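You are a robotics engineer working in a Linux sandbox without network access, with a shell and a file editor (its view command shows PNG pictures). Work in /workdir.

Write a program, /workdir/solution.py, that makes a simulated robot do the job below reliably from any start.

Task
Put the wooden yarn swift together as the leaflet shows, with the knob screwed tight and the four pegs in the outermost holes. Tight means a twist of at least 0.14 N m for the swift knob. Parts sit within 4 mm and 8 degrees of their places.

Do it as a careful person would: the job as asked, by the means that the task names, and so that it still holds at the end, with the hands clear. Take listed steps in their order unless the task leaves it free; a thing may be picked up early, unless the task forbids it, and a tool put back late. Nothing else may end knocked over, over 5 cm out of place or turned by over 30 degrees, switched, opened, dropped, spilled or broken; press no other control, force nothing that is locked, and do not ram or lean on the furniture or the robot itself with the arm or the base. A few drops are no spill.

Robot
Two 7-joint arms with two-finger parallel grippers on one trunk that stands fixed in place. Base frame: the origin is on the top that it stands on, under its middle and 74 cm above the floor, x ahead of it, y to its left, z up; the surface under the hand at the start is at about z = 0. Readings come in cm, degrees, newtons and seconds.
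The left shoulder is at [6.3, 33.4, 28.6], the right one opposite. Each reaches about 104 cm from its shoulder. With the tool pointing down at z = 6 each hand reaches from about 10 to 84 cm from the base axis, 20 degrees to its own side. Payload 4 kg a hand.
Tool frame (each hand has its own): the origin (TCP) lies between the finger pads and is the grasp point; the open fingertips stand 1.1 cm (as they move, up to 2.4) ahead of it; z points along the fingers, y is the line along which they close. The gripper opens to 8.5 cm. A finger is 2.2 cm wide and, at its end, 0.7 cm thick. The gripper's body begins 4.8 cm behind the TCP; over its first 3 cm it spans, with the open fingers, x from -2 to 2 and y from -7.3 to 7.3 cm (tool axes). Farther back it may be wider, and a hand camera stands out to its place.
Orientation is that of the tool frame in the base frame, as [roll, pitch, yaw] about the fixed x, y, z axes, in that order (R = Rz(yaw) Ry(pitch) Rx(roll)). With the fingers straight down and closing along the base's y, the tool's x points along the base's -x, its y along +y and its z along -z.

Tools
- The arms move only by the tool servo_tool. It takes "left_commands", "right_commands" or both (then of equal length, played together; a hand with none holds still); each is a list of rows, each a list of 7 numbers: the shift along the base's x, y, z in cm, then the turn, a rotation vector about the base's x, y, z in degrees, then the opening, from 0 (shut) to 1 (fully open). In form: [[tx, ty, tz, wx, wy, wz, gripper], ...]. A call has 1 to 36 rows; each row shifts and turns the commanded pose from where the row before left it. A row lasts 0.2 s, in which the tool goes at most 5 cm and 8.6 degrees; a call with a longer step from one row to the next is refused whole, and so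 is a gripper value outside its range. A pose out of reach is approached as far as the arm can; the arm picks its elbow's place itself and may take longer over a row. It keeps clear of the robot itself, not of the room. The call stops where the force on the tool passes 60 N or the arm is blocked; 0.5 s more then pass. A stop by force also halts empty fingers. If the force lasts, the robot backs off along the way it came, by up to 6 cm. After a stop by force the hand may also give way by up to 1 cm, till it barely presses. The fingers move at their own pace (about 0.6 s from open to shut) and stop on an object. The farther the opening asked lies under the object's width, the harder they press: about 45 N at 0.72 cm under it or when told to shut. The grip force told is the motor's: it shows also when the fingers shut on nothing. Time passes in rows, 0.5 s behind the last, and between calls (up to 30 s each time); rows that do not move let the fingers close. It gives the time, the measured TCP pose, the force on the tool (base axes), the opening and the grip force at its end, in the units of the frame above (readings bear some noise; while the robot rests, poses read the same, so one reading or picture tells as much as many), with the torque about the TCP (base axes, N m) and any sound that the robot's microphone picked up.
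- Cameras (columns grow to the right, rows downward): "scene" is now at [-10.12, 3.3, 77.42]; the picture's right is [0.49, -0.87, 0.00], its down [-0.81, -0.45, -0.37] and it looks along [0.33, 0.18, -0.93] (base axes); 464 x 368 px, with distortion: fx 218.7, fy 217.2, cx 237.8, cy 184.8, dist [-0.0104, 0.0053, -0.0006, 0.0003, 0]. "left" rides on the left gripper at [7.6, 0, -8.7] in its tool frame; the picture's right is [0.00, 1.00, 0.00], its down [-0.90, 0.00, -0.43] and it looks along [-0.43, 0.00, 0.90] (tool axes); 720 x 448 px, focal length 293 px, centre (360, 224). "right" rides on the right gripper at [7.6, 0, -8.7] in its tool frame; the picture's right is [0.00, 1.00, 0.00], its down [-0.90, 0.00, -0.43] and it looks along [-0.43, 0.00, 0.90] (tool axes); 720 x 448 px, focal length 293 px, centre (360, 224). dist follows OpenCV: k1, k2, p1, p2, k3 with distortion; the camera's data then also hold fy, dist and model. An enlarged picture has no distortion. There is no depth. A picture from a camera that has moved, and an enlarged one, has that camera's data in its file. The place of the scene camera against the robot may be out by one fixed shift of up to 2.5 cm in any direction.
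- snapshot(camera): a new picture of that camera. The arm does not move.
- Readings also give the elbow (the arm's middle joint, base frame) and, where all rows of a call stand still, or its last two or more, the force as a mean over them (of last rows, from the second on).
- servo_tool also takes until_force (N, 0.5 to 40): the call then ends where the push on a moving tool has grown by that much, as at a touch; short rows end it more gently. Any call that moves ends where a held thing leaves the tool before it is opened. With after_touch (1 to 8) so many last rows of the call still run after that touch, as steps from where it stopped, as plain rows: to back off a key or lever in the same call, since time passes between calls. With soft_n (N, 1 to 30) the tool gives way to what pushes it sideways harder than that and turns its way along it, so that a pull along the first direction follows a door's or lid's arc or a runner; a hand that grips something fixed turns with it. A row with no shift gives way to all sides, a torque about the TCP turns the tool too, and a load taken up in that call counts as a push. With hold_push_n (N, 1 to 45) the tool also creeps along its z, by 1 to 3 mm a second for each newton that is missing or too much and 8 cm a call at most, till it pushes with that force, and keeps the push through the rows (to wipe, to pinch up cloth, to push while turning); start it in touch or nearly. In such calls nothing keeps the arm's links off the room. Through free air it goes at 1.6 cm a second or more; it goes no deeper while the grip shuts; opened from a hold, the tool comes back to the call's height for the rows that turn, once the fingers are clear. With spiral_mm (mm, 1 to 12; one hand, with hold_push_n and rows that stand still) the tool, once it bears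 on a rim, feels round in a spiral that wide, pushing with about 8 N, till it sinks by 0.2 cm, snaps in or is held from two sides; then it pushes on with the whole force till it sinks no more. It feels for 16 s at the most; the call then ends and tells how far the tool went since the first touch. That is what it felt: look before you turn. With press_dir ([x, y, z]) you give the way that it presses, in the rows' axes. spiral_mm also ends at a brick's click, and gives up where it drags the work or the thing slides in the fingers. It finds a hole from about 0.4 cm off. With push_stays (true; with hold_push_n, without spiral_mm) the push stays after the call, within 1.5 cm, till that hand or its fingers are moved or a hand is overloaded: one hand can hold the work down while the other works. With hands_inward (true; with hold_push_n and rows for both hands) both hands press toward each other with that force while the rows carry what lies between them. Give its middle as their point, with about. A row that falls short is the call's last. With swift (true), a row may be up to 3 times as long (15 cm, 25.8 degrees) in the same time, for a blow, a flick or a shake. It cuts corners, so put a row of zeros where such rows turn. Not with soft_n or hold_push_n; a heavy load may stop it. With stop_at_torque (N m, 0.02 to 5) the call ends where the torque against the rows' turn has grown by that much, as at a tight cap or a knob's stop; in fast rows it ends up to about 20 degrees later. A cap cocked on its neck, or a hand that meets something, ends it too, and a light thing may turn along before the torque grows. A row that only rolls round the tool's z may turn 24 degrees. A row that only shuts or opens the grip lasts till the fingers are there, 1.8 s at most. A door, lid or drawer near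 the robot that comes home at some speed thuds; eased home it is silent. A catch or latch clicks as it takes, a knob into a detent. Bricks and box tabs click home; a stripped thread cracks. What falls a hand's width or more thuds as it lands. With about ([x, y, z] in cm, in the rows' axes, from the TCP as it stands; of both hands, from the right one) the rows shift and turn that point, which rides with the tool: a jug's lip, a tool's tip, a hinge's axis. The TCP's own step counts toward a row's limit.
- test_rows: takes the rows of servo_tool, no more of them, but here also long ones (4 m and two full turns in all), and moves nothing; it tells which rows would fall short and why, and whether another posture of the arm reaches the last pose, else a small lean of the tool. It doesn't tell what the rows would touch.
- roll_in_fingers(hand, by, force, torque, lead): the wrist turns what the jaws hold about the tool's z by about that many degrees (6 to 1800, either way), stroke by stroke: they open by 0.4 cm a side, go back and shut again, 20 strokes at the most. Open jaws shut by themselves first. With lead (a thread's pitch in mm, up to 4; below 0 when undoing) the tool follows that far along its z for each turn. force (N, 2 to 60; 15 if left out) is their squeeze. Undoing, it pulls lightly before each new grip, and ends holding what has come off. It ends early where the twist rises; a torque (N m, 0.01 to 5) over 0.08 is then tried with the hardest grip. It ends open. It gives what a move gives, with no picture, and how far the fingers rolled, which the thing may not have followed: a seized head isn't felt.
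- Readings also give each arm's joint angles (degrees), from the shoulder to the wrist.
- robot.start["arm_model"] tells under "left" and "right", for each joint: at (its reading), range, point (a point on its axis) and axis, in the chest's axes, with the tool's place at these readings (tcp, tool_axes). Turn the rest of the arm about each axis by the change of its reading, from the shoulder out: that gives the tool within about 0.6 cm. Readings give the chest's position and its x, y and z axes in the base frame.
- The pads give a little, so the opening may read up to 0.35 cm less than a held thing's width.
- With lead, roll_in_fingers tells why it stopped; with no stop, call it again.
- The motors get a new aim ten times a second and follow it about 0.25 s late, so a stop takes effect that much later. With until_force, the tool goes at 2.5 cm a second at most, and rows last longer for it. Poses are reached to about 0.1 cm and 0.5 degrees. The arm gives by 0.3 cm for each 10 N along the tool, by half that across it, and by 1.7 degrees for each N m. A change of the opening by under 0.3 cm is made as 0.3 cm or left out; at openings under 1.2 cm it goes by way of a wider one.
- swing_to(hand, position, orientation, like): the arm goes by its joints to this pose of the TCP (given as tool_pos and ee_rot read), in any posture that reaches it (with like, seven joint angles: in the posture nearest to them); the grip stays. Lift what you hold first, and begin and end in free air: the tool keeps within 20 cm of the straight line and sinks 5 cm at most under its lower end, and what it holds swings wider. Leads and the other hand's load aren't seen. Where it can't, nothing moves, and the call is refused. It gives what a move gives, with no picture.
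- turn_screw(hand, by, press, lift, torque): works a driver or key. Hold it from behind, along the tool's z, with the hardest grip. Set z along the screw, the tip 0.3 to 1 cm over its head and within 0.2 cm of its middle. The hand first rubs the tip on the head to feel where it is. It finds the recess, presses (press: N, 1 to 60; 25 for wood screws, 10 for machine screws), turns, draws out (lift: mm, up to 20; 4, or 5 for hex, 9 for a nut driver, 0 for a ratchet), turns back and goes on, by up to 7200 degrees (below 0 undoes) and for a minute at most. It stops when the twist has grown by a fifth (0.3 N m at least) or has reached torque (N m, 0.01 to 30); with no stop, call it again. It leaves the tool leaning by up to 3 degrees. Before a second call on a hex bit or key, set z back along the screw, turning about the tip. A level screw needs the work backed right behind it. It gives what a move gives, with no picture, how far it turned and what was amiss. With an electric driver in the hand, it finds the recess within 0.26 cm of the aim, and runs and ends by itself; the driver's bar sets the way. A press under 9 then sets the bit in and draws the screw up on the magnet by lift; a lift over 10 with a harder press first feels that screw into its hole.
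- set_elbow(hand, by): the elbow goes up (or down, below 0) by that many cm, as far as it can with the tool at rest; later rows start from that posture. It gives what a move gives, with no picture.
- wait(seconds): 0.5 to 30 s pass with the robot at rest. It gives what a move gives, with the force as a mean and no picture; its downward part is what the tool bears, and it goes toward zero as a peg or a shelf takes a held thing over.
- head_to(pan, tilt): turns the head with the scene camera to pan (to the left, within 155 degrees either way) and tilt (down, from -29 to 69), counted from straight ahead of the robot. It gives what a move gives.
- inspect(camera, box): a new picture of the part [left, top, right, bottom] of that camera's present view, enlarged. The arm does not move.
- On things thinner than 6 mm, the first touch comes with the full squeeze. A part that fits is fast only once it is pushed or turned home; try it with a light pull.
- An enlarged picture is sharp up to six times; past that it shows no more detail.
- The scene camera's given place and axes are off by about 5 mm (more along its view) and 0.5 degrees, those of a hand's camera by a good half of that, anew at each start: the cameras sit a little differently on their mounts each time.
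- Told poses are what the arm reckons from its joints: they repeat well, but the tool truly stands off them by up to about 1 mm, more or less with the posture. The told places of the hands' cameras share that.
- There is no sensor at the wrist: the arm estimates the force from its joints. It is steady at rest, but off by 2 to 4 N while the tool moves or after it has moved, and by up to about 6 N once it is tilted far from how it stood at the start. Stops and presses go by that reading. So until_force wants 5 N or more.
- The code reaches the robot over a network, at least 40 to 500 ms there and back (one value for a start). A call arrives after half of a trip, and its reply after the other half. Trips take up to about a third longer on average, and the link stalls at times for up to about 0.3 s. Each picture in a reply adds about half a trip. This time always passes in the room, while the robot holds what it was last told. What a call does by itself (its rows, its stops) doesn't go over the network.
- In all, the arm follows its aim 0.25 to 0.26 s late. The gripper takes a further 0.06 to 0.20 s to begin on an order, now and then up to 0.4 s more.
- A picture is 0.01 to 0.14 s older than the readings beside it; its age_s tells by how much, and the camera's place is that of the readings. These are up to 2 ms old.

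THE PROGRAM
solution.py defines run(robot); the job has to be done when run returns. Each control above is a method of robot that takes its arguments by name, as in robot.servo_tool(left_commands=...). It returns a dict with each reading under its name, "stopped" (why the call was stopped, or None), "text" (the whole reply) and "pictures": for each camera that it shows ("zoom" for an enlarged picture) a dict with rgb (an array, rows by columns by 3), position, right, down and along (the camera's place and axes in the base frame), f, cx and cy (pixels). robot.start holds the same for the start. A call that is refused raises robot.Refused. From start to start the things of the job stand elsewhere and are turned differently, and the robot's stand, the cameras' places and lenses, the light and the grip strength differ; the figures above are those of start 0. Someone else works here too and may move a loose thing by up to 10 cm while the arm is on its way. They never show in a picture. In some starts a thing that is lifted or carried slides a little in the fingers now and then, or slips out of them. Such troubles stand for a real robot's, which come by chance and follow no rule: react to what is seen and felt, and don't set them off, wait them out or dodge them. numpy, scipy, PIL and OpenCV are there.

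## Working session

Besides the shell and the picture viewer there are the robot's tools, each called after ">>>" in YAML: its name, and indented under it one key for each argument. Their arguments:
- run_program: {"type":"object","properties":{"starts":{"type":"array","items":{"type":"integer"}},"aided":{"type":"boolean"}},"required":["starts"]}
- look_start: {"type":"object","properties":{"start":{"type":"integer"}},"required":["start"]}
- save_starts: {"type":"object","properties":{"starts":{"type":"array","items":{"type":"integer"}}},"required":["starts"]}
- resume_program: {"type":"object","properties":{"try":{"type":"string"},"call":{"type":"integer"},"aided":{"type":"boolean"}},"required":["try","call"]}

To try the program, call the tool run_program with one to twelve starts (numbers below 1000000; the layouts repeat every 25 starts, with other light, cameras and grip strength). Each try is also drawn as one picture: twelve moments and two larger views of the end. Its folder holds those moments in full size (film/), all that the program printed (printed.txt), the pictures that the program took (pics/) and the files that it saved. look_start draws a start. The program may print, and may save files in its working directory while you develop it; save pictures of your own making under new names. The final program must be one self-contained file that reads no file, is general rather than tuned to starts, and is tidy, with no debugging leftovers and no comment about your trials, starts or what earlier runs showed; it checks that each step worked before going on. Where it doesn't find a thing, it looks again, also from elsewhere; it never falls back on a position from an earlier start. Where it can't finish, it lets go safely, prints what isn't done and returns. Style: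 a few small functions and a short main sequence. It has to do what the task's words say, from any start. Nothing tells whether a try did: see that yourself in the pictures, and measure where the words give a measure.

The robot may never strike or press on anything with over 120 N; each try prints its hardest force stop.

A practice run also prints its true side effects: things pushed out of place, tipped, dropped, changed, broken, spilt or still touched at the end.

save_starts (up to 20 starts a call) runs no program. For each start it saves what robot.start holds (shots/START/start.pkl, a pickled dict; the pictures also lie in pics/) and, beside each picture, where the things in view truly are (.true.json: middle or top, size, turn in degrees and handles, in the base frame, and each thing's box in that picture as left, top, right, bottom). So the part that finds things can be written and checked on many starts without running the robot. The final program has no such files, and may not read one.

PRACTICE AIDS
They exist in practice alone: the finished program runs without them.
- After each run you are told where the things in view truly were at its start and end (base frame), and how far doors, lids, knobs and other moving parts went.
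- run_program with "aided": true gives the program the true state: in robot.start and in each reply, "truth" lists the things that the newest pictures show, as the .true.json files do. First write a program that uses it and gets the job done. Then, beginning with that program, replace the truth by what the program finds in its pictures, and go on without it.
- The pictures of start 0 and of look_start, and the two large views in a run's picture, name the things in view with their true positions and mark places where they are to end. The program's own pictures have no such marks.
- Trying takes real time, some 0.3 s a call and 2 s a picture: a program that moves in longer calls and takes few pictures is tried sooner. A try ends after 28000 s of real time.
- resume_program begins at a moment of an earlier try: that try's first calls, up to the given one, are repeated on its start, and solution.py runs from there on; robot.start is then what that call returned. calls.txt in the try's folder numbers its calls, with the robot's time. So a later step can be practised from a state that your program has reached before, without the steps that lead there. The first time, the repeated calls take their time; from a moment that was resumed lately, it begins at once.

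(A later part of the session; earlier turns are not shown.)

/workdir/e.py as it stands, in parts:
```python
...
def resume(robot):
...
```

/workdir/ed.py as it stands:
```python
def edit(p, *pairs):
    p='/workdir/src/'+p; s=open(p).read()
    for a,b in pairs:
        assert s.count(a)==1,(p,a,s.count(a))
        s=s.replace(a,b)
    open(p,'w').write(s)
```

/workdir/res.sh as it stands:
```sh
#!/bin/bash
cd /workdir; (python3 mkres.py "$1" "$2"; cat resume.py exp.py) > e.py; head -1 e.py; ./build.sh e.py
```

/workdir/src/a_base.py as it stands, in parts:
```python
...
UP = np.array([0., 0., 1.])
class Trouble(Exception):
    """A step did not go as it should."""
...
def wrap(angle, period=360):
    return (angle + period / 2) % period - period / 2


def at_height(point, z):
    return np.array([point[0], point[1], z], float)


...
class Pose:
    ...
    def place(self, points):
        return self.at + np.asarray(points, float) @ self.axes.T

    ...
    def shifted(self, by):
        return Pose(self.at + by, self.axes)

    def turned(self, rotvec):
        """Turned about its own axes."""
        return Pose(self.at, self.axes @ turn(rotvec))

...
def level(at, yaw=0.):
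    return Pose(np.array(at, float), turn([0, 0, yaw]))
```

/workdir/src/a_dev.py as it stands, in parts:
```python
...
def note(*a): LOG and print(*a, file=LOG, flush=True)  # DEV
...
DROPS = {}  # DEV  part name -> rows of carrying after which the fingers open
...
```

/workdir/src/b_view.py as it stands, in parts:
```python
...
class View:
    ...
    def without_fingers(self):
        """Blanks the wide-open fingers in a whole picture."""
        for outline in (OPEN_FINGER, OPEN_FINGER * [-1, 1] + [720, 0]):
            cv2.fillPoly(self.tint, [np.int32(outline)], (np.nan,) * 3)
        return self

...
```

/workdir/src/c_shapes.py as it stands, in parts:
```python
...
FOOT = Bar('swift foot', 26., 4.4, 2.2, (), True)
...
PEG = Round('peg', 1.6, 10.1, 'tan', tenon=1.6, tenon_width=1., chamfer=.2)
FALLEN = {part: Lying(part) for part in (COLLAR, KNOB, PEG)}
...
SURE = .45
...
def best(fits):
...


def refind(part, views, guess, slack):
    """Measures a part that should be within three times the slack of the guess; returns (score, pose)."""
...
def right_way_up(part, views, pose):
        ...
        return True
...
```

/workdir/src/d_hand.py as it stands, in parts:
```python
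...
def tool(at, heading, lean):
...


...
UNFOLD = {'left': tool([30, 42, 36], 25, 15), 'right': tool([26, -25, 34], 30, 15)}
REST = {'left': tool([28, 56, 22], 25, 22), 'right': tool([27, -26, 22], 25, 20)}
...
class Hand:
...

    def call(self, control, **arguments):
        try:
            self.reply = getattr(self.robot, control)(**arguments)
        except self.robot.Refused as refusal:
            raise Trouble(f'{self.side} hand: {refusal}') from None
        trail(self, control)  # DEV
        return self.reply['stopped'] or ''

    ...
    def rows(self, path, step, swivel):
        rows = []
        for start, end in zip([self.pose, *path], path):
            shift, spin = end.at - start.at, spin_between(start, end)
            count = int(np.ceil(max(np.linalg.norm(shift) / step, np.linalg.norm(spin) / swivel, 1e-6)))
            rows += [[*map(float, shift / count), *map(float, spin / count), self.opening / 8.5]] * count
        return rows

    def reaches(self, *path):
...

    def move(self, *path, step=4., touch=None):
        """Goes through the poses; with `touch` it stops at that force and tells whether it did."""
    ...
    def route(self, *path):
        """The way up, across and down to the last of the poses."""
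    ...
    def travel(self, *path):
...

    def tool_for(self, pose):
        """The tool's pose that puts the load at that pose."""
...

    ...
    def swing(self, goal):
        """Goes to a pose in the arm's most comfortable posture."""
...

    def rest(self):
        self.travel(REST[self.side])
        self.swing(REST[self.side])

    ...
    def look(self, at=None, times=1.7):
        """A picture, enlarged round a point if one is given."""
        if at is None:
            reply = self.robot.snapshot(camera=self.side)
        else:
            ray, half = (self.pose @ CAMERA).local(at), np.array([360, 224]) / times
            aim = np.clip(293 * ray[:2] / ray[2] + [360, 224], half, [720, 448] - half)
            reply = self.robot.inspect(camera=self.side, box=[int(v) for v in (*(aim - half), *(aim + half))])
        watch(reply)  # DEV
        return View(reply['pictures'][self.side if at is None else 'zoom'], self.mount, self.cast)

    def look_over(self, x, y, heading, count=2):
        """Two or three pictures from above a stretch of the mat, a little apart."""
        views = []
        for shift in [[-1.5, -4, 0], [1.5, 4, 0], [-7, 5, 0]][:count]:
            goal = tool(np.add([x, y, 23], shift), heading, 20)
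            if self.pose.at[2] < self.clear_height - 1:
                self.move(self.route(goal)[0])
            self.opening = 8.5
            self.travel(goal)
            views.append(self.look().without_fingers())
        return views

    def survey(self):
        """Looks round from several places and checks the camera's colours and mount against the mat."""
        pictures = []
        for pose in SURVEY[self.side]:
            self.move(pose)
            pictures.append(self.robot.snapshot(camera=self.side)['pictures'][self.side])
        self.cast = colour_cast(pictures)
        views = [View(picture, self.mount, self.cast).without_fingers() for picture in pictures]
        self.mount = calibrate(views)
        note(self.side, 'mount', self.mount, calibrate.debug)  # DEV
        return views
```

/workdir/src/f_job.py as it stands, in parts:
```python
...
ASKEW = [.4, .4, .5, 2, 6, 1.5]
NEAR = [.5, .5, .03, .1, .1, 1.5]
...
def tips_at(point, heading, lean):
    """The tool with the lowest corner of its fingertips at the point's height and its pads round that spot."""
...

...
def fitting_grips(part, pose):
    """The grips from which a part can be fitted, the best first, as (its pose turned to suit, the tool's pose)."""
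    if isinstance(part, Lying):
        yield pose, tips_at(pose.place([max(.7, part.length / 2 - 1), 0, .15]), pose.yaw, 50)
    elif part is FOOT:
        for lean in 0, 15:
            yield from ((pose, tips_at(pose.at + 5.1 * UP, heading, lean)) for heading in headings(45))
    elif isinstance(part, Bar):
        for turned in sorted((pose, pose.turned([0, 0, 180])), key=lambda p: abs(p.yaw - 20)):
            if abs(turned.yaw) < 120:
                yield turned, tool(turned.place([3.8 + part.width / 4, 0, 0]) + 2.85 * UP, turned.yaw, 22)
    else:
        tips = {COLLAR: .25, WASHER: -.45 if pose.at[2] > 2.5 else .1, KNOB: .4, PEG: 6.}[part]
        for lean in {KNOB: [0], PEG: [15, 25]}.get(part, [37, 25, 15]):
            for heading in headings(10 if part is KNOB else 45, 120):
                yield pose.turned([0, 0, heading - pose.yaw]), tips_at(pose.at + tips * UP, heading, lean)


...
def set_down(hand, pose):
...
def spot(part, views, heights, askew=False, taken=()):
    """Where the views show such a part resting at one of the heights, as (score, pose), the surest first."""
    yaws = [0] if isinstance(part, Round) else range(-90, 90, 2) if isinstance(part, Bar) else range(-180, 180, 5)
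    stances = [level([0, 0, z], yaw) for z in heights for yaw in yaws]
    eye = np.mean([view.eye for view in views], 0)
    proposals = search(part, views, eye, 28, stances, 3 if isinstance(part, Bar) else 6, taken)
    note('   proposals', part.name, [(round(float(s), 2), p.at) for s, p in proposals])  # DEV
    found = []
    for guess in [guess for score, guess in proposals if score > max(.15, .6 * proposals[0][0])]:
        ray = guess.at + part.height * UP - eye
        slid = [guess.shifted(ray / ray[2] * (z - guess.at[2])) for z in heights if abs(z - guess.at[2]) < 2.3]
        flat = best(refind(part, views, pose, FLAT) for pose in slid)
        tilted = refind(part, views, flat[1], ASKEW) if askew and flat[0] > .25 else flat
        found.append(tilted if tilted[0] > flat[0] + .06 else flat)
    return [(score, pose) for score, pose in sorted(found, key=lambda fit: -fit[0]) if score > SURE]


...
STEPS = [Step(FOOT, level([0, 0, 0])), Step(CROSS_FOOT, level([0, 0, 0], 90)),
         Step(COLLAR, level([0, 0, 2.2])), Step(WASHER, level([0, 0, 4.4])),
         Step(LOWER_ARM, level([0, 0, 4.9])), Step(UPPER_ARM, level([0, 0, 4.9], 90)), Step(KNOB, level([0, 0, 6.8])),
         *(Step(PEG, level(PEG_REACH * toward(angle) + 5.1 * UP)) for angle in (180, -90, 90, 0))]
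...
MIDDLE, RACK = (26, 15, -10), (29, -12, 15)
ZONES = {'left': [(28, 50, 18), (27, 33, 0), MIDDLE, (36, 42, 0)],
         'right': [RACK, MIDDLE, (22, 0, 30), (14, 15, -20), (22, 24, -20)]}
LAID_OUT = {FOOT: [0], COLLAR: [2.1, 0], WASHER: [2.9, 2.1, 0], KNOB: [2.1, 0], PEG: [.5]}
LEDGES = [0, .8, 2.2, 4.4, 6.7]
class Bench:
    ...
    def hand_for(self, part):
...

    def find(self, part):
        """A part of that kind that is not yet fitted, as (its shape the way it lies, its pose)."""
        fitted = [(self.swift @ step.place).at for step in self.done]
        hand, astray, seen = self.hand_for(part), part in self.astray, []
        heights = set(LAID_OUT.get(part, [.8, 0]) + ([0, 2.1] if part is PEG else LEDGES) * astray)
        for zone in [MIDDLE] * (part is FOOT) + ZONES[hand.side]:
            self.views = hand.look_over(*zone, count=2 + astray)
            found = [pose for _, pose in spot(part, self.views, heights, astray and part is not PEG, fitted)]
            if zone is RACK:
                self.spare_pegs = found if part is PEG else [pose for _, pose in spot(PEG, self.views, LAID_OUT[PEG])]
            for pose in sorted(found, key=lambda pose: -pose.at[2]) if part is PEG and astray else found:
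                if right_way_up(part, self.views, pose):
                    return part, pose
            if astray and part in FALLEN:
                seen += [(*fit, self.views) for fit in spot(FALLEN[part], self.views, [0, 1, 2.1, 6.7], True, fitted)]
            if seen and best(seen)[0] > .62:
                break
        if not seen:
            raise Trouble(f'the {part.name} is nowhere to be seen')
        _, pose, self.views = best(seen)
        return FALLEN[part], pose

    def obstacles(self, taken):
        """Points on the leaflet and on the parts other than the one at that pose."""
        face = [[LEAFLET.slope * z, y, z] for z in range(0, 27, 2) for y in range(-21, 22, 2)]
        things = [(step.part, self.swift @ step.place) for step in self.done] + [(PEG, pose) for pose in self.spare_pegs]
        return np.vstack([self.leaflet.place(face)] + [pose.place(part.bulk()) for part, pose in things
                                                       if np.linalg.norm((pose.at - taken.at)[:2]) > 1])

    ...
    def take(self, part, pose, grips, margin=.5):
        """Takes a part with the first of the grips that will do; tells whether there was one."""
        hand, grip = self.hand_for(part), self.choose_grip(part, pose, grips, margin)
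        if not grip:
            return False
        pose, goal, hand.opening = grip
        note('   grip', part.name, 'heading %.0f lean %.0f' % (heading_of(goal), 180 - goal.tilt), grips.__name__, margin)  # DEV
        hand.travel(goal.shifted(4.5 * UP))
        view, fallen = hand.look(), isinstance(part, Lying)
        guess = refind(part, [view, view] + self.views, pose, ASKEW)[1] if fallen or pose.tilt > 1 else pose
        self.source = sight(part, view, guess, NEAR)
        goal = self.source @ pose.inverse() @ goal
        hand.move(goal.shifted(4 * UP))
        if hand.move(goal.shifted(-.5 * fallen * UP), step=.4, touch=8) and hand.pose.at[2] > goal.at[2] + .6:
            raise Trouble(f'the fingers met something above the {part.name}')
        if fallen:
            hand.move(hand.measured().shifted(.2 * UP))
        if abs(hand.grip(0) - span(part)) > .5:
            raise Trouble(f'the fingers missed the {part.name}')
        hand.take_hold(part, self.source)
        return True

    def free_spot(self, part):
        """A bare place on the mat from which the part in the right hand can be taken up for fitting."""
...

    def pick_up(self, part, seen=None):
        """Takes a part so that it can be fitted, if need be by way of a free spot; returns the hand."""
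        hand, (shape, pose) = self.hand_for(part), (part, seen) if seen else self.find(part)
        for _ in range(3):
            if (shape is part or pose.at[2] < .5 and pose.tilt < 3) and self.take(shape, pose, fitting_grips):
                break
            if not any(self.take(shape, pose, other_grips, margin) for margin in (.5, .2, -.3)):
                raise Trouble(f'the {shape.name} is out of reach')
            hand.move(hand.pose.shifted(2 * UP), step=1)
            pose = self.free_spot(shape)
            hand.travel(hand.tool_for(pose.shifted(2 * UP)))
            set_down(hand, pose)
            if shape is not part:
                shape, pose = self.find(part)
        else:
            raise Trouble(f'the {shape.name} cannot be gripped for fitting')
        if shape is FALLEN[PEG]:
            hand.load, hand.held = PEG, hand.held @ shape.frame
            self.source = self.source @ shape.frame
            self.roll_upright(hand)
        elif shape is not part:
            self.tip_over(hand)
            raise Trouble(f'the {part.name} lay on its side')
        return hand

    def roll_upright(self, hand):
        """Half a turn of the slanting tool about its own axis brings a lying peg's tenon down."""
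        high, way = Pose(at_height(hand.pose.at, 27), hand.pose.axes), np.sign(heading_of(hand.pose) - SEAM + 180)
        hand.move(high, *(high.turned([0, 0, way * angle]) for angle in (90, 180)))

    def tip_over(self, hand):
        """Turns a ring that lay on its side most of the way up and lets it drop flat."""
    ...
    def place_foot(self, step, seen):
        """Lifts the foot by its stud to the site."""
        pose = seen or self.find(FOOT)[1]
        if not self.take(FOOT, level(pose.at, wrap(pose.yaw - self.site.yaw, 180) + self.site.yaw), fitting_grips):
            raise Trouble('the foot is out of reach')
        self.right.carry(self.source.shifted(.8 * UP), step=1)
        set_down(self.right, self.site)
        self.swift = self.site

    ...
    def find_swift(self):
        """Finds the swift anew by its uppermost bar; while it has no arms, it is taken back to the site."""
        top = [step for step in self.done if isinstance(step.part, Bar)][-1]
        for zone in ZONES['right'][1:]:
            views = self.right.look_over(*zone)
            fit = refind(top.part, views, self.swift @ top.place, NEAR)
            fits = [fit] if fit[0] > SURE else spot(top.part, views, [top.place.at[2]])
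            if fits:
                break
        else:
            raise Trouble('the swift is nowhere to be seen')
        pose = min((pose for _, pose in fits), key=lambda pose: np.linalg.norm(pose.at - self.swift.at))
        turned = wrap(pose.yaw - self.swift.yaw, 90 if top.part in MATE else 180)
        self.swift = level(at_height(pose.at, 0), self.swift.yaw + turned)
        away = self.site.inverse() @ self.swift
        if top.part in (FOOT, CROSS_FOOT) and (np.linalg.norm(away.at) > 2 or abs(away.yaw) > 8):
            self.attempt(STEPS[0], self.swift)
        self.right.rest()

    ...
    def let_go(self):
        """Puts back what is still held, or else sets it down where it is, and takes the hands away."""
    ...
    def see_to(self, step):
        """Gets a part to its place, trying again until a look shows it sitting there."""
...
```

>>> resume_program:
  try: "032_start6"
  call: 328
  aided: true

```text
start 6: the program ran to its end; ended at 892 s after 51 calls; force stops 0; side effects: none; picture: runs/033_start6/film.png
truly, at the start (base frame, cm): swift foot middle [16.3, 18.5, 3.9], turned -91.0 degrees; cross foot middle [18.5, 44.5, 1.9], turned 5.0 degrees; swift arm middle [17.8, 51.5, 1.7], turned 5.0 degrees; swift arm middle [17.2, 58.1, 1.7], turned 5.0 degrees; wooden collar middle [7.9, -11.8, 3.2], turned -95.0 degrees; nylon washer middle [8.3, -19.8, 3.2], turned -95.0 degrees; yarn peg middle [20.4, -12.8, 5.6], turned -95.0 degrees; yarn peg middle [25.9, -13.3, 5.6], turned -95.0 degrees; yarn peg middle [19.7, -20.8, 5.6], turned -95.0 degrees; yarn peg middle [25.2, -21.2, 5.6], turned -95.0 degrees; swift knob middle [14.4, -12.8, 3.0], turned -95.0 degrees; yarn swift leaflet middle [53.2, 14.4,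 13.3], turned -94.0 degrees; peg rack board middle [16.1, -16.5, 1.5], turned -95.0 degrees; long parts board middle [17.9, 51.1, 0.4], turned -85.0 degrees
truly, at the end (base frame, cm): swift foot middle [17.7, 15.5, 3.9], turned -92.0 degrees; cross foot middle [17.7, 15.5, 1.1], turned -3.0 degrees; swift arm middle [17.7, 15.6, 5.8], turned -93.0 degrees; swift arm middle [17.7, 15.6, 5.8], turned -3.0 degrees; yarn peg middle [12.7, 14.5, 7.5], turned 162.0 degrees; yarn peg middle [19.7, 0.6, 0.8], turned -22.0 degrees; yarn peg middle [28.7, 26.0, 0.8], turned -20.0 degrees; yarn peg middle [32.3, 0.1, 0.8], turned -150.0 degrees; swift knob middle [17.7, 15.5, 7.7], turned -63.0 degrees; long parts board middle [17.9, 51.1, 0.4], turned -85.0 degrees; peg rack board middle [16.1, -16.5, 1.5], turned -95.0 degrees; yellow t-shirt middle [52.1, -42.2, -0.1], its own corners (two of the hem, then the upper outer ends) [[28.9, -25.9, 0.2], [28.9, -59.2, 0.2], [63.3, -60.4, -8.7], [63.6, -17.3, 0.3]], the middle of its top edge [72.4, -42.5, 0.2], 100% lying open
peg: the fallen peg is out of reach
```

```bash
cd /workdir; cat > lg.sh <<'E'
#!/bin/bash
# log without weak fits and overlays
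grep -vE "^      \(ov|proposals" /workdir/runs/$1/log.txt | grep -vE "refind .* tilt [0-9.]+ (-?0\.[0-3][0-9]?|0\.4[0-4]?) \[" | sed -E 's/the force on the tool changed by.*/TOUCH/; s/ z \[.*//; s/F \[[^]]*\] //; s/  +/ /g' | cut -c1-${2:-150}
E
chmod +x lg.sh; ./lg.sh 033_start6 | head -70
```

```text
== peg
 . r servo 770.8 [ 27.46 -15.89 23.05] q [-17. 35. -75. 106. 20. 80. 129.] w 8.52 
 . r servo 772.8 [30.53 -7.99 22.95] q [ -1. 41. -69. 94. 22. 84. 124.] w 8.52 
 . r servo 774.7 [22.01 -7.03 22.96] q [ 1. 35. -72. 104. 17. 76. 116.] w 8.52 
 refind fallen peg [23.86 -5.95 -0. ] yaw 90.4 tilt 0.0 0.5 [-0.25 0.01 -0. ] | true [23.8, -6.2, 2.0] yaw 43.0 tilt 105
 refind fallen peg [23.81 -5.96 1. ] yaw 90.9 tilt 0.0 0.48 [-0.26 0.17 0. ] | true [23.8, -6.2, 2.0] yaw 43.0 tilt 105
 refind fallen peg [23.94 -5.98 2.1 ] yaw 90.7 tilt 0.0 0.5 [-0.08 0.33 0. ] | true [23.8, -6.2, 2.0] yaw 43.0 tilt 105
 refind fallen peg [23.93 -6.36 1.42] yaw 91.7 tilt 11.6 0.68 [-0.01 -0.38 -0.68] | true [23.8, -6.2, 2.0] yaw 43.0 tilt 105
 refind fallen peg [19.85 0.63 0. ] yaw -112.1 tilt 0.0 0.65 [-0.13 -0.01 0. ] | true [19.7, 0.6, 0.8] yaw -22.0 tilt 90
 refind fallen peg [19.99 0.3 1. ] yaw -111.7 tilt 0.0 0.6 [-0.07 0.02 -0. ] | true [19.7, 0.6, 0.8] yaw -22.0 tilt 90
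 refind fallen peg [20.13 -0.22 2.1 ] yaw -111.9 tilt 0.0 0.56 [-0.02 -0.08 0. ] | true [19.7, 0.6, 0.8] yaw -22.0 tilt 90
 refind fallen peg [19.82 0.55 0.28] yaw -112.3 tilt 1.0 0.71 [-0.03 -0.08 0.28] | true [19.7, 0.6, 0.8] yaw -22.0 tilt 90
 refind fallen peg [12.86 14.6 6.71] yaw -107.7 tilt 0.0 0.45 [0.19 0.73 0.01] | true [12.7, 14.5, 7.5] yaw 162.0 tilt 90
 refind fallen peg [12.93 14.73 6.8 ] yaw -107.2 tilt 0.5 0.51 [0.07 0.13 0.09] | true [12.7, 14.5, 7.5] yaw 162.0 tilt 90
 refind fallen peg [ 5.1 -12.95 1. ] yaw 85.1 tilt 0.0 0.48 [ 0.06 0.04 -0. ] | true [16.1, -16.5, 1.5] yaw -95.0 tilt 0
 refind fallen peg [ 4.99 -12.95 0.8 ] yaw 85.1 tilt 0.1 0.48 [-0.11 0. -0.19] | true [16.1, -16.5, 1.5] yaw -95.0 tilt 0
 refind fallen peg [ 27.59 -14.82 1. ] yaw 85.3 tilt 0.0 0.47 [-0.07 -0.29 0. ] | true [23.8, -6.2, 2.0] yaw 43.0 tilt 105
 refind fallen peg [ 27.58 -14.83 1.05] yaw 85.3 tilt 0.1 0.47 [-0.01 -0.01 0.04] | true [23.8, -6.2, 2.0] yaw 43.0 tilt 105
 grip fallen peg heading 92 lean 0 other_grips 0.2
 . r servo 805.3 [23.86 -6.35 8.39] q [ 9. 52. -76. 126. 63. 59. 150.] w 2.4 
 refind fallen peg [23.86 -6.76 1.86] yaw 91.6 tilt 16.7 0.72 [-0.08 -0.41 0.44] | true [23.8, -6.2, 2.0] yaw 43.0 tilt 105
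 refind fallen peg [23.86 -6.77 1.86] yaw 91.6 tilt 16.7 0.93 [ 0. -0.01 0. ] | true [23.8, -6.2, 2.0] yaw 43.0 tilt 105
 . r servo 808.5 [23.82 -6.54 8.31] q [ 12. 53. -74. 122. 59. 64. 151.] w 2.4 
 . r servo 811.6 [23.87 -6.48 3.73] q [ 16. 57. -68. 124. 67. 59. 146.] w 2.4 
 . r servo 812.6 [23.87 -6.51 3.89] q [ 16. 57. -68. 124. 67. 60. 146.] w 2.4 
 . r servo 813.6 [23.87 -6.51 3.89] q [ 16. 57. -68. 124. 67. 60. 146.] w 1.51 
 . r servo 814.7 [23.83 -6.55 5.91] q [ 14. 55. -70. 124. 63. 61. 148.] w 1.51 
 . r servo 821.6 [31.84 0.92 4.02] q [ 41. 45. -29. 104. 41. 49. 26.] w 1.51 
 . r servo 822.5 [31.84 0.84 3.04] q [ 42. 46. -28. 104. 41. 48. 25.] w 1.51 
 . r servo 824.4 [31.88 0.85 2.6 ] q [ 42. 47. -28. 104. 42. 48. 25.] w 1.51 stopped in row 6 (right hand): TOUCH
 . r servo 825.7 [31.88 0.85 2.6 ] q [ 42. 47. -28. 104. 42. 48. 25.] w 3.31 
 . r servo 826.7 [31.86 0.79 6.57] q [ 40. 42. -30. 103. 38. 52. 28.] w 3.31 
 . r servo 828.2 [31.87 0.84 20.57] q [ 36. 30. -37. 94. 28. 71. 39.] w 3.31 
 . r servo 832.3 [ 27.5 -15.99 22.95] q [-16. 32. -70. 106. 17. 79. 134.] w 8.52 
 . r servo 834.3 [30.49 -7.94 22.97] q [ 0. 39. -64. 94. 20. 83. 127.] w 8.52 
 . r servo 836.2 [21.92 -7. 22.98] q [ 2. 33. -68. 104. 14. 76. 120.] w 8.52 
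 refind fallen peg [32.37 0.1 0. ] yaw -60.2 tilt 0.0 0.58 [0.02 0.02 0. ] | true [32.3, 0.1, 0.8] yaw -150.0 tilt 90
 refind fallen peg [32.07 -0.28 1. ] yaw -60.0 tilt 0.0 0.52 [ 0.02 -0.01 0. ] | true [32.3, 0.1, 0.8] yaw -150.0 tilt 90
 refind fallen peg [32.09 -0.57 2.1 ] yaw -59.9 tilt 0.0 0.46 [0.38 0.09 0. ] | true [32.3, 0.1, 0.8] yaw -150.0 tilt 90
 refind fallen peg [32.29 0.04 0.33] yaw -60.1 tilt 0.5 0.62 [-0.08 -0.06 0.33] | true [32.3, 0.1, 0.8] yaw -150.0 tilt 90
 refind fallen peg [19.86 0.63 0. ] yaw -112.1 tilt 0.0 0.66 [-0.11 -0.07 0. ] | true [19.7, 0.6, 0.8] yaw -22.0 tilt 90
 refind fallen peg [20. 0.31 1. ] yaw -111.6 tilt 0.0 0.6 [-0.05 -0.02 0. ] | true [19.7, 0.6, 0.8] yaw -22.0 tilt 90
 refind fallen peg [20.16 -0.15 2.1 ] yaw -111.9 tilt 0.0 0.55 [ 0.02 -0.07 -0. ] | true [19.7, 0.6, 0.8] yaw -22.0 tilt 90
 refind fallen peg [19.85 0.61 0.11] yaw -112.2 tilt 1.7 0.71 [-0.01 -0.02 0.11] | true [19.7, 0.6, 0.8] yaw -22.0 tilt 90
 refind fallen peg [12.84 14.61 6.71] yaw -107.6 tilt 0.0 0.47 [0.19 0.68 0.01] | true [12.7, 14.5, 7.5] yaw 162.0 tilt 90
 refind fallen peg [12.88 14.75 6.71] yaw -108.1 tilt 1.3 0.48 [0.04 0.14 0. ] | true [12.7, 14.5, 7.5] yaw 162.0 tilt 90
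 refind fallen peg [ 5.09 -12.91 1. ] yaw 84.8 tilt 0.0 0.47 [ 0.05 -0.23 -0. ] | true [16.1, -16.5, 1.5] yaw -95.0 tilt 0
 refind fallen peg [ 5. -12.91 0.79] yaw 85.1 tilt 0.0 0.46 [-0.1 -0. -0.2] | true [16.1, -16.5, 1.5] yaw -95.0 tilt 0
 refind fallen peg [ 27.61 -14.8 1. ] yaw 85.2 tilt 0.0 0.46 [-0.04 -0.33 0. ] | true [16.1, -16.5, 1.5] yaw -95.0 tilt 0
 refind fallen peg [ 27.6 -14.81 1.05] yaw 85.2 tilt 0.2 0.47 [-0.01 -0.01 0.05] | true [16.1, -16.5, 1.5] yaw -95.0 tilt 0
TROUBLE the fallen peg is out of reach
 . r servo 865.1 [ 26.99 -26.06 21.99] q [-35. 30. -78. 115. 23. 80. 151.] w 8.52 
 . r swing 866.3 [ 26.98 -26.01 22.01] q [-36. 35. -83. 115. 26. 82. 145.] w 8.52 
 . l servo 867.6 [27.98 55.97 21.99] q [-82. 40. -68. 98. 32. 90. 160.] w 0.0 
 . l swing 868.5 [27.98 55.97 21.99] q [-82. 40. -68. 98. 32. 90. 160.] w 0.0 
 . r servo 870.8 [20.37 -6.36 22.95] q [ -9. 25. -70. 113. 4. 62. 98.] w 8.52 
 . r servo 872.7 [23.44 1.66 22.93] q [ 8. 33. -62. 99. 10. 65. 90.] w 8.52 
 . r servo 875.5 [ 26.96 -26.02 22.03] q [-36. 34. -84. 115. 26. 82. 145.] w 8.52 
 . r swing 876.4 [ 26.96 -26.02 22.03] q [-36. 34. -84. 115. 26. 82. 145.] w 8.52 
NOT SEATED
 . r servo 880.0 [24.5 11. 22.96] q [ 25. 44. -58. 80. 16. 75. 91.] w 8.52 
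 . r servo 881.9 [27.44 19.01 23.03] q [ 37. 53. -53. 59. 19. 85. 92.] w 8.52 
 refind upper arm [17.86 15.61 4.91] yaw -3.0 tilt 0.0 0.6 [-0.02 0.01 0.01] | true [17.7, 15.6, 5.8] yaw -93.0 tilt 0
 . r servo 886.9 [ 26.97 -26.02 22.07] q [-36. 34. -83. 115. 25. 82. 146.] w 8.52 
 . r swing 887.8 [ 26.97 -25.99 21.97] q [-36. 35. -83. 115. 26. 82. 145.] w 8.52 
GAVE UP the peg is not in its place
 . r servo 889.1 [ 26.98 -25.99 22.05] q [-36. 34. -83. 115. 26. 82. 145.] w 8.52 
 . r swing 890.0 [ 27.01 -25.99 22. ] q [-36. 35. -83. 115. 26. 82. 144.] w 8.52 
 . l servo 891.3 [27.99 55.97 21.99] q [-82. 40. -68. 98. 32. 90. 160.] w 0.0 
 . l swing 892.2 [27.98 55.97 21.99] q [-82. 40. -68. 98. 32. 90. 160.] w 0.0 
```

```bash
cd /workdir; python3 - <<'E'
from ed import edit
s=open('src/f_job.py').read()
a=s.index("    def find(self, part):"); b=s.index("    def obstacles(")
s=s[:a]+'''    def find(self, part):
        """Looks over one stretch after another for loose parts of that kind; yields (the shape it lies in, its pose)."""
        hand, astray = self.hand_for(part), part in self.astray
        fitted = [(self.swift @ step.place).at for step in self.done]
        heights = set(LAID_OUT.get(part, [.8, 0]) + ([0, 2.1] if part is PEG else LEDGES) * astray)
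        for zone in [MIDDLE] * (part is FOOT) + ZONES[hand.side]:
            self.views = hand.look_over(*zone, count=2 + astray)
            found = spot(part, self.views, heights, astray and part is not PEG, fitted)
            if part is PEG:
                found.sort(key=lambda pose: pose.at[2] < 1.5)
            if zone is RACK:
                self.spare_pegs = found if part is PEG else spot(PEG, self.views, LAID_OUT[PEG])
            yield from ((part, pose) for pose in found if right_way_up(part, self.views, pose))
            if astray and part in FALLEN:
                yield from ((FALLEN[part], pose) for pose in spot(FALLEN[part], self.views, [0, 1, 2.1, 6.7], True, fitted))

'''+s[b:]
a=s.index("    def pick_up(self"); b=s.index("    def roll_upright(")
s=s[:a]+'''    def lay_aside(self, part):
        """Takes the part in the right hand to a free spot; returns its pose there."""
        self.right.move(self.right.pose.shifted(2 * UP), step=1)
        pose = self.free_spot(part)
        self.right.travel(self.right.tool_for(pose.shifted(2 * UP)))
        set_down(self.right, pose)
        self.views = self.right.look_over(*pose.at[:2] - [0, 3], 0, count=3) if isinstance(part, Lying) else self.views
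        return pose

    def pick_up(self, part, seen=None):
        """Takes a part so that it can be fitted, if need be by way of a free spot; returns the hand."""
        hand = self.hand_for(part)
        for shape, pose in [(part, seen)] if seen else self.find(part):
            if (shape is part or pose.at[2] < .5 and pose.tilt < 3) and self.take(shape, pose, fitting_grips):
                break
            if any(self.take(shape, pose, other_grips, margin) for margin in (.5, .2, -.3)):
                pose = self.lay_aside(shape)
                if shape is not part:
                    pose = best(refind(shape, self.views, pose.turned([0, 0, yaw]), [.7, .7, .03, .1, .1, 4]) for yaw in (0, 180))[1]
                if self.take(shape, pose, fitting_grips):
                    break
        else:
            raise Trouble(f'no {part.name} is seen where it can be gripped')
        if shape is FALLEN[PEG]:
            hand.load, hand.held = PEG, hand.held @ shape.frame
            self.source = self.source @ shape.frame
            self.roll_upright(hand)
        elif shape is not part:
            self.tip_over(hand)
            raise Trouble(f'the {part.name} lay on its side')
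        return hand

'''+s[b:]
open('src/f_job.py','w').write(s)
edit('f_job.py',
('''"""Where the views show such a part resting at one of the heights, as (score, pose), the surest first."""''','''"""The poses in which the views show such a part resting at one of the heights, the surest first."""'''),
('''        tilted = refind(part, views, flat[1], ASKEW) if askew and flat[0] > .25 else flat
        found.append(tilted if tilted[0] > flat[0] + .06 else flat)
    return [(score, pose) for score, pose in sorted(found, key=lambda fit: -fit[0]) if score > SURE]
''','''        if flat[0] < .25:
            continue
        if isinstance(part, Lying):
            flat = best([flat, refind(part, views, flat[1].turned([0, 0, 180]), NEAR)])
        tilted = refind(part, views, flat[1], ASKEW) if askew else flat
        found.append(tilted if tilted[0] > flat[0] + .06 else flat)
    return [pose for score, pose in sorted(found, key=lambda fit: -fit[0]) if score > SURE + .08 * isinstance(part, Lying)]
'''),
('''        pose = seen or self.find(FOOT)[1]
        if not self.take(FOOT, level(pose.at, wrap(pose.yaw - self.site.yaw, 180) + self.site.yaw), fitting_grips):
            raise Trouble('the foot is out of reach')
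''','''        self.pick_up(FOOT, seen)
'''),
('''    elif part is FOOT:
        for lean in 0, 15:
''','''    elif part is FOOT:
        pose = level(pose.at, wrap(pose.yaw + 90, 180) - 90)
        for lean in 0, 15:
'''),
('''            fits = [fit] if fit[0] > SURE else spot(top.part, views, [top.place.at[2]])
            if fits:
''','''            poses = [fit[1]] if fit[0] > SURE else spot(top.part, views, [top.place.at[2]])
            if poses:
'''),
("pose = min((pose for _, pose in fits), key","pose = min(poses, key"))
E
./res.sh 029_start6 "== peg" >/dev/null; grep -n "def take" -A22 src/f_job.py | head -0
```

```text
(no output)
```

```bash
cd /workdir; python3 - <<'E'
from ed import edit
edit('f_job.py',
('''        self.views = self.right.look_over(*pose.at[:2] - [0, 3], 0, count=3) if isinstance(part, Lying) else self.views
''',''),
('''            if (shape is part or pose.at[2] < .5 and pose.tilt < 3) and self.take(shape, pose, fitting_grips):
                break
            if any(self.take(shape, pose, other_grips, margin) for margin in (.5, .2, -.3)):
                pose = self.lay_aside(shape)
                if shape is not part:
                    pose = best(refind(shape, self.views, pose.turned([0, 0, yaw]), [.7, .7, .03, .1, .1, 4]) for yaw in (0, 180))[1]
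                if self.take(shape, pose, fitting_grips):
                    break
''','''            if self.take(shape, pose, fitting_grips):
                break
            if any(self.take(shape, pose, other_grips, margin) for margin in (.5, .2, -.3)):
                if self.take(shape, self.lay_aside(shape), fitting_grips):
                    break
'''),
('''    if isinstance(part, Lying):
        yield pose, tips_at(pose.place([max(.7, part.length / 2 - 1), 0, .15]), pose.yaw, 50)
''','''    if isinstance(part, Lying):
        if pose.at[2] < .5 and pose.tilt < 3:
            pose = level(at_height(pose.at, 0), pose.yaw)
            yield pose, tips_at(pose.place([max(.7, part.length / 2 - 1), 0, .15]), pose.yaw, 50)
'''),
("ASKEW)[1] if fallen or pose.tilt > 1 else pose","ASKEW)[1] if pose.tilt > 1 or fallen and pose.at[2] else pose"))
E
./res.sh 029_start6 "== peg" >/dev/null
```

```text
(no output)
```

>>> resume_program:
  try: "032_start6"
  call: 328
  aided: true

```text
start 6: the program ran to its end; ended at 984 s after 98 calls; force stops 0; side effects: none; picture: runs/034_start6/film.png
truly, at the start (base frame, cm): swift foot middle [16.3, 18.5, 3.9], turned -91.0 degrees; cross foot middle [18.5, 44.5, 1.9], turned 5.0 degrees; swift arm middle [17.8, 51.5, 1.7], turned 5.0 degrees; swift arm middle [17.2, 58.1, 1.7], turned 5.0 degrees; wooden collar middle [7.9, -11.8, 3.2], turned -95.0 degrees; nylon washer middle [8.3, -19.8, 3.2], turned -95.0 degrees; yarn peg middle [20.4, -12.8, 5.6], turned -95.0 degrees; yarn peg middle [25.9, -13.3, 5.6], turned -95.0 degrees; yarn peg middle [19.7, -20.8, 5.6], turned -95.0 degrees; yarn peg middle [25.2, -21.2, 5.6], turned -95.0 degrees; swift knob middle [14.4, -12.8, 3.0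], turned -95.0 degrees; yarn swift leaflet middle [53.2, 14.4, 13.3], turned -94.0 degrees; peg rack board middle [16.1, -16.5, 1.5], turned -95.0 degrees; long parts board middle [17.9, 51.1, 0.4], turned -85.0 degrees
truly, at the end (base frame, cm): swift foot middle [17.7, 15.5, 3.9], turned -93.0 degrees; cross foot middle [17.7, 15.5, 1.1], turned -3.0 degrees; swift arm middle [17.7, 15.6, 5.8], turned -93.0 degrees; swift arm middle [17.7, 15.6, 5.8], turned -3.0 degrees; wooden collar middle [17.8, 15.5, 3.3], turned -142.0 degrees; nylon washer middle [17.7, 15.6, 4.6], turned -142.0 degrees; yarn peg middle [16.9, -2.3, 10.1], turned -135.0 degrees; yarn peg middle [19.7, 0.6, 0.8], turned -22.0 degrees; yarn peg middle [28.7, 26.0, 0.8], turned -20.0 degrees; yarn peg middle [35.7, 14.6, 10.1], turned -14.0 degrees; swift knob middle [17.7, 15.5, 7.7], turned -63.0 degrees; yarn swift leaflet middle [53.2, 14.4, 13.3], turned -94.0 degrees; long parts board middle [17.9, 51.1, 0.4], turned -85.0 degrees; peg rack board middle [16.1, -16.5, 1.5], turned -95.0 degrees
```

```bash
cd /workdir; cat runs/034_start6/printed.txt | tail -3; ./lg.sh 034_start6 | awk '/grip fallen/{n++} n>=2' | grep -vE "refind fallen peg.* 0\.[4-6][0-9]? \[" | head -100
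```

```text
 grip fallen peg heading -60 lean 50 fitting_grips 0.5
 . r servo 833.4 [34.53 -3.93 6.77] q [-23. 66. -55. 112. 1. 33. 104.] w 3.29 
 refind fallen peg [32.1 0.57 0.01] yaw -60.1 tilt 0.0 0.8 [0.1 0.07 0.01] | true [31.9, 0.5, 0.8] yaw 30.0 tilt 90
 . r servo 835.1 [34.65 -3.79 6.37] q [-22. 67. -55. 112. 1. 33. 104.] w 3.29 
 . r servo 838.5 [34.6 -3.75 2.33] q [-21. 72. -52. 111. 4. 29. 106.] w 3.29 stopped in row 12 (right hand): TOUCH
 . r servo 839.4 [34.59 -3.76 2.52] q [-21. 71. -52. 111. 4. 29. 105.] w 3.29 
 . r servo 840.7 [34.59 -3.75 2.52] q [-21. 71. -52. 111. 4. 29. 105.] w 1.56 
 . r servo 847.6 [34.57 -3.72 27. ] q [ -6. 26. -25. 105. -41. 69. -56.] w 1.56 
 . r servo 848.8 [34.61 -3.77 29.53] q [ -6. 24. -25. 103. -41. 73. -59.] w 1.56 
 . r servo 853.1 [16.71 -2.46 19.72] q [ 32. 42. -39. 92. 1. 86. -41.] w 1.56 
 . r servo 854.0 [16.6 -2.54 18.26] q [ 32. 43. -39. 93. 1. 84. -40.] w 1.56 
 refind peg [15.2 -3.49 7.78] yaw -150.0 tilt 0.5 0.86 [ 0.03 -0.09 -0.42] | true [15.2, -3.4, 12.9] yaw -135.0 tilt 1
 refind peg hole [16.93 -2.4 6.7 ] yaw -150.0 tilt 0.0 0.99 [ 0.02 -0.03 -0. ] 
 . r servo 856.0 [18.39 -1.47 18.09] q [ 32. 45. -38. 89. 2. 86. -40.] w 1.56 
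 . r servo 856.8 [18.27 -1.51 17.56] q [ 32. 45. -38. 90. 2. 85. -40.] w 1.51 
 peg aim error [-0.49 -0.19]
 . r servo 862.3 [18.33 -1.54 14.61] q [ 32. 48. -38. 91. 4. 81. -40.] w 1.56 
 peg depth 4.15 [-0.4 -0.34]
 . r servo 863.6 [18.32 -1.44 15.53] q [ 32. 47. -38. 90. 4. 83. -40.] w 1.56 
 . r servo 864.7 [18.33 -1.44 15.52] q [ 32. 47. -38. 90. 4. 83. -40.] w 3.31 
 . r servo 865.8 [18.36 -1.48 19.54] q [ 32. 44. -39. 88. 2. 88. -40.] w 3.31 
 . r servo 870.5 [20.31 -6.33 22.98] q [-12. 47. -96. 113. 30. 70. 66.] w 8.52 
 . r servo 872.4 [23.39 1.65 22.97] q [ 2. 51. -88. 99. 33. 73. 66.] w 8.52 
 . r servo 875.2 [ 26.96 -26.04 21.99] q [ -30. 63. -110. 115. 39. 102. 111.] w 8.52 
 . r swing 877.8 [ 26.98 -25.96 21.98] q [-36. 35. -83. 115. 26. 82. 144.] w 8.52 
 refind peg [16.95 -2.29 5.14] yaw -93.1 tilt 0.3 0.88 [0.05 0.08 0.04] | true [16.9, -2.3, 10.1] yaw -135.0 tilt 0
 proud 0.04 tilt 0.3
== peg
 . r servo 880.0 [ 27.52 -15.95 23.02] q [-17. 35. -75. 106. 20. 80. 129.] w 8.52 
 . r servo 882.0 [30.46 -8.01 23.04] q [ -1. 41. -69. 94. 23. 84. 124.] w 8.52 
 . r servo 883.9 [22.01 -7.07 22.94] q [ 1. 36. -72. 104. 17. 76. 116.] w 8.52 
 refind fallen peg [19.83 0.58 0.27] yaw -112.4 tilt 1.3 0.7 [-0.04 -0.1 0.26] | true [19.7, 0.6, 0.8] yaw -22.0 tilt 90
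 grip fallen peg heading 91 lean 0 other_grips -0.3
 . r servo 918.9 [23.92 -8.63 7.57] q [ 5. 55. -79. 129. 66. 61. 147.] w 2.4 
 refind fallen peg [23.87 -6.89 1.77] yaw 91.6 tilt 15.7 0.91 [ 0. -0.01 0.01] | true [23.8, -6.2, 2.0] yaw 43.0 tilt 105
 . r servo 922.6 [24.04 -8.93 8.82] q [ 12. 54. -76. 121. 58. 71. 151.] w 2.4 
 . r servo 925.6 [23.98 -8.88 4.39] q [ 15. 59. -70. 123. 64. 67. 147.] w 2.4 
 . r servo 926.5 [23.98 -8.91 4.63] q [ 15. 59. -70. 123. 64. 67. 147.] w 2.4 
 . r servo 927.8 [23.99 -8.91 4.62] q [ 15. 59. -70. 123. 64. 67. 147.] w 1.56 
 . r servo 928.9 [23.96 -8.87 6.61] q [ 14. 56. -73. 123. 61. 68. 149.] w 1.56 
 . r servo 935.8 [30.61 2.94 4.23] q [ 39. 44. -31. 105. 38. 45. 29.] w 1.56 
 . r servo 936.7 [30.55 2.87 3.17] q [ 39. 45. -30. 105. 39. 43. 28.] w 1.56 
 . r servo 938.8 [30.64 2.91 2.52] q [ 39. 46. -29. 105. 39. 43. 27.] w 1.56 stopped in row 6 (right hand): TOUCH
 . r servo 940.1 [30.64 2.91 2.52] q [ 39. 46. -29. 105. 39. 43. 27.] w 3.4 
 . r servo 941.2 [30.66 2.87 6.55] q [ 37. 42. -32. 104. 35. 48. 30.] w 3.4 
 grip fallen peg heading -60 lean 50 fitting_grips 0.5
 . r servo 945.2 [34.46 -3.85 6.9 ] q [-23. 67. -57. 112. 4. 33. 100.] w 3.4 
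 refind fallen peg [32.12 -0.19 0.01] yaw -60.5 tilt 0.0 0.78 [ 0.12 -0.69 0.01] | true [31.9, -0.2, 0.8] yaw -150.0 tilt 90
 . r servo 946.8 [34.64 -4.58 6.5 ] q [-24. 67. -56. 112. 5. 33. 101.] w 3.4 
 . r servo 950.2 [34.65 -4.54 2.3 ] q [-23. 72. -53. 112. 8. 30. 102.] w 3.44 stopped in row 12 (right hand): TOUCH
 . r servo 951.1 [34.65 -4.52 2.54] q [-23. 72. -53. 112. 7. 30. 102.] w 3.4 
 . r servo 952.4 [34.64 -4.53 2.52] q [-23. 72. -53. 112. 7. 30. 102.] w 1.56 
 . r servo 959.2 [34.67 -4.5 26.97] q [ -8. 27. -26. 105. -40. 69. -56.] w 1.56 
 . r servo 960.5 [34.66 -4.5 29.49] q [ -8. 24. -26. 103. -40. 73. -59.] w 1.56 
 unreachable [36.71 16.15 13.77] right hand would fall short: row 4, 5, 6 (row 4: joint 6 at its end (1 is at the shoulder); short by 6.0 cm and 41.0 
 unreachable [36.3 16.33 13.77] right hand would fall short: row 4, 5, 6 (row 4: joint 6 at its end (1 is at the shoulder); short by 7.1 cm and 55.0 d
 unreachable [35.86 16.38 13.77] right hand would fall short: row 4, 5, 6 (row 4: joint 6 at its end (1 is at the shoulder); short by 7.9 cm and 68.0 
 unreachable [35.41 16.33 13.77] right hand would fall short: row 4, 5, 6 (row 4: joint 6 at its end (1 is at the shoulder); short by 8.6 cm and 82.0 
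 . r servo 964.3 [35.76 14.9 19.77] q [ 21. 40. -27. 90. -30. 49. -82.] w 1.56 
 . r servo 965.2 [35.73 14.85 18.28] q [ 21. 41. -27. 91. -31. 48. -80.] w 1.56 
 refind peg [34.77 16.5 8.1 ] yaw 120.1 tilt 1.1 0.83 [-0.05 0.09 -0.11] | true [34.7, 16.4, 13.2] yaw -14.0 tilt 1
 refind peg hole [35.78 14.67 6.7 ] yaw 120.0 tilt 0.0 0.99 [-0.08 -0. -0. ] 
 . r servo 966.9 [36.69 13.23 17.91] q [ 20. 41. -26. 91. -30. 49. -80.] w 1.56 
 . r servo 967.8 [36.59 13.24 17.25] q [ 20. 42. -26. 92. -30. 48. -79.] w 1.56 
 peg aim error [-0.84 0.14]
 . r servo 973.0 [36.65 13.28 14.53] q [ 20. 44. -26. 93. -31. 44. -77.] w 1.56 
 peg depth 4.32 [-0.11 0.61]
 . r servo 974.3 [36.59 13.21 15.31] q [ 20. 43. -26. 92. -31. 45. -77.] w 1.56 
 . r servo 975.4 [36.63 13.21 15.32] q [ 20. 43. -26. 92. -30. 46. -78.] w 3.31 
 . r servo 976.7 [36.69 13.23 19.28] q [ 21. 39. -25. 90. -30. 50. -81.] w 3.31 
 . r servo 977.6 [36.67 13.21 20.47] q [ 21. 38. -25. 89. -30. 52. -82.] w 3.31 
 . r servo 980.7 [37.48 12.35 21.28] q [ 38. 67. -29. 26. -2. 117. -50.] w 8.52 ('right hand out of reach, approached as far as the arm can', 'row 10 
GAVE UP right hand: out of reach
 . r servo 981.7 [37.33 11.86 21.31] q [ 38. 67. -29. 26. -1. 118. -47.] w 8.52 ('right hand out of reach, approached as far as the arm can', 'row 2 (
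 . l servo 983.0 [27.99 55.97 21.99] q [-82. 40. -68. 98. 32. 90. 160.] w 0.0 
 . l swing 983.9 [27.99 55.97 21.99] q [-82. 40. -68. 98. 32. 90. 160.] w 0.0 
```

```bash
cd /workdir; python3 - <<'E'
from ed import edit
edit('d_hand.py',('''    def rest(self):
        self.travel(REST[self.side])
''','''    def go(self, goal):
        """Travels with empty fingers; an arm too twisted to get there is first swung round high up."""
        if not self.reaches(*self.route(goal)):
            self.move(Pose(at_height(self.pose.at, 34), self.pose.axes))
            self.swing(UNFOLD[self.side])
        self.travel(goal)

    def rest(self):
        self.go(REST[self.side])
'''),
('''        views = []
        for shift in [[-1.5, -4, 0], [1.5, 4, 0], [-7, 5, 0]][:count]:
            goal = tool(np.add([x, y, 23], shift), heading, 20)
            if self.pose.at[2] < self.clear_height - 1:
                self.move(self.route(goal)[0])
            self.opening = 8.5
            self.travel(goal)
            views.append(self.look().without_fingers())
''','''        if self.pose.at[2] < self.clear_height - 1:
            self.travel(Pose(at_height(self.pose.at, self.clear_height), self.pose.axes))
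        self.opening, views = 8.5, []
        for shift in [[-1.5, -4, 0], [1.5, 4, 0], [-7, 5, 0]][:count]:
            (self.move if views else self.go)(tool(np.add([x, y, 23], shift), heading, 20))
            views.append(self.look().without_fingers())
'''))
E
cat > exp.py <<'E'

def run(robot):
    bench = resume(robot)
    global TRIES
    TRIES = 3
    DROPS.update({'collar': [6], 'washer': [5], 'lower arm': [14], 'upper arm': [8]})
    for step in STEPS[len(bench.done):6]:
        try: bench.see_to(step)
        except Trouble as trouble: note('GAVE UP', trouble); bench.let_go(); break
E
./res.sh 029_start6 "== collar"
```

```text
STATE = {'fitted': [('swift foot', [17.94, 15.61, 0.01], -90.1), ('cross foot', [17.79, 15.6, 0.03], -0.4)], 'left': [-0.01, -0.18, -0.33, -0.31, 0.16, 0.08], 'right': [0.07, 0.02, -0.08, -0.14, -0.44, -0.05], 'leaflet': ([43.8, 15.2, 0.0], -4.0)}
```

>>> resume_program:
  try: "029_start6"
  call: 71
  aided: true

```text
start 6: the program crashed; ended at 169 s after 19 calls; force stops 0; side effects: none; picture: runs/035_start6/film.png
truly, at the start (base frame, cm): swift foot middle [16.3, 18.5, 3.9], turned -91.0 degrees; cross foot middle [18.5, 44.5, 1.9], turned 5.0 degrees; swift arm middle [17.8, 51.5, 1.7], turned 5.0 degrees; swift arm middle [17.2, 58.1, 1.7], turned 5.0 degrees; wooden collar middle [7.9, -11.8, 3.2], turned -95.0 degrees; nylon washer middle [8.3, -19.8, 3.2], turned -95.0 degrees; yarn peg middle [20.4, -12.8, 5.6], turned -95.0 degrees; yarn peg middle [25.9, -13.3, 5.6], turned -95.0 degrees; yarn peg middle [19.7, -20.8, 5.6], turned -95.0 degrees; yarn peg middle [25.2, -21.2, 5.6], turned -95.0 degrees; swift knob middle [14.4, -12.8, 3.0], turned -95.0 degrees; yarn swift leaflet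 middle [53.2, 14.4, 13.3], turned -94.0 degrees; peg rack board middle [16.1, -16.5, 1.5], turned -95.0 degrees; long parts board middle [17.9, 51.1, 0.4], turned -85.0 degrees
truly, at the end (base frame, cm): swift foot middle [17.9, 15.6, 3.9], turned -90.0 degrees; cross foot middle [17.9, 15.6, 1.1], turned 0.0 degrees; swift arm middle [17.8, 51.5, 1.7], turned 5.0 degrees; swift arm middle [17.2, 58.1, 1.7], turned 5.0 degrees; wooden collar middle [9.5, -1.0, 1.1], turned 26.0 degrees; nylon washer middle [8.3, -19.8, 3.2], turned -95.0 degrees; yarn peg middle [20.4, -12.8, 5.6], turned -95.0 degrees; yarn peg middle [25.9, -13.3, 5.6], turned -95.0 degrees; yarn peg middle [19.7, -20.8, 5.6], turned -95.0 degrees; yarn peg middle [25.2, -21.2, 5.6], turned -95.0 degrees; swift knob middle [14.4, -12.8, 3.0], turned -95.0 degrees; long parts board middle [17.9, 51.1, 0.4], turned -85.0 degrees; peg rack board middle [16.1, -16.5, 1.5], turned -95.0 degrees; yellow t-shirt middle [52.1, -42.2, -0.1], its own corners (two of the hem, then the upper outer ends) [[28.9, -25.9, 0.2], [28.9, -59.2, 0.2], [63.3, -60.4, -8.7], [63.6, -17.3, 0.3]], the middle of its top edge [72.4, -42.5, 0.2], 100% lying open
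collar: right hand: the collar slipped out
Traceback (most recent call last):
  File "solution.py", line 1227, in attempt
    fit(step, seen)
    ~~~^^^^^^^^^^^^
  File "solution.py", line 1065, in thread_on
    hand.travel(hand.tool_for(level(at_height(place.at + aside, CARRY_HEIGHT), yaw)))
    ~~~~~~~~~~~^^^^^^^^^^^^^^^^^^^^^^^^^^^^^^^^^^^^^^^^^^^^^^^^^^^^^^^^^^^^^^^^^^^^^^
  File "solution.py", line 641, in travel
    self.move(*self.route(*path))
    ~~~~~~~~~^^^^^^^^^^^^^^^^^^^^
  File "solution.py", line 617, in move
    raise Trouble(f'{self.side} hand: ' + (stopped or 'out of reach'))
<run_path>.Trouble: right hand: the collar slipped out

During handling of the above exception, another exception occurred:

Traceback (most recent call last):
  File "solution.py", line 1299, in run
    try: bench.see_to(step)
         ~~~~~~~~~~~~^^^^^^
  File "solution.py", line 1239, in see_to
    smooth = self.attempt(step, seen)
  File "solution.py", line 1231, in attempt
    self.let_go()
    ~~~~~~~~~~~^^
  File "solution.py", line 1220, in let_go
    hand.rest()
    ~~~~~~~~~^^
  File "solution.py", line 668, in rest
    self.go(REST[self.side])
    ~~~~~~~^^^^^^^^^^^^^^^^^
  File "solution.py", line 662, in go
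    if not self.reaches(*self.route(goal)):
           ~~~~~~~~~~~~^^^^^^^^^^^^^^^^^^^
  File "solution.py", line 599, in reaches
    text = self.robot.test_rows(**{self.side + '_commands': self.rows(path, 99, 99)})['text']
           ~~~~~~~~~~~~~~~~~~~~^^^^^^^^^^^^^^^^^^^^^^^^^^^^^^^^^^^^^^^^^^^^^^^^^^^^^^
Refused: 1.0023529411764704 is not a number from 0 to 1
```

```bash
cd /workdir; python3 - <<'E'
from ed import edit
edit('d_hand.py',('''    def call(self, control, **arguments):
        try:
            self.reply = getattr(self.robot, control)(**arguments)
        except self.robot.Refused as refusal:
            raise Trouble(f'{self.side} hand: {refusal}') from None
''','''    def ask(self, control, **arguments):
        try:
            return getattr(self.robot, control)(**arguments)
        except self.robot.Refused as refusal:
            raise Trouble(f'{self.side} hand: {refusal}') from None

    def call(self, control, **arguments):
        """Runs a control that moves the hand; tells why it stopped, if it did."""
        self.reply = self.ask(control, **arguments)
'''),
("self.robot.test_rows(**{","self.ask('test_rows', **{"),
("reply = self.robot.snapshot(camera=self.side)\n","reply = self.ask('snapshot', camera=self.side)\n"),
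("self.robot.inspect(camera","self.ask('inspect', camera"),
("self.robot.snapshot(camera=self.side)['pictures']","self.ask('snapshot', camera=self.side)['pictures']"),
("self.opening / 8.5]]","min(self.opening / 8.5, 1.)]]"))
E
./res.sh 029_start6 "== collar" >/dev/null
```

```text
(no output)
```

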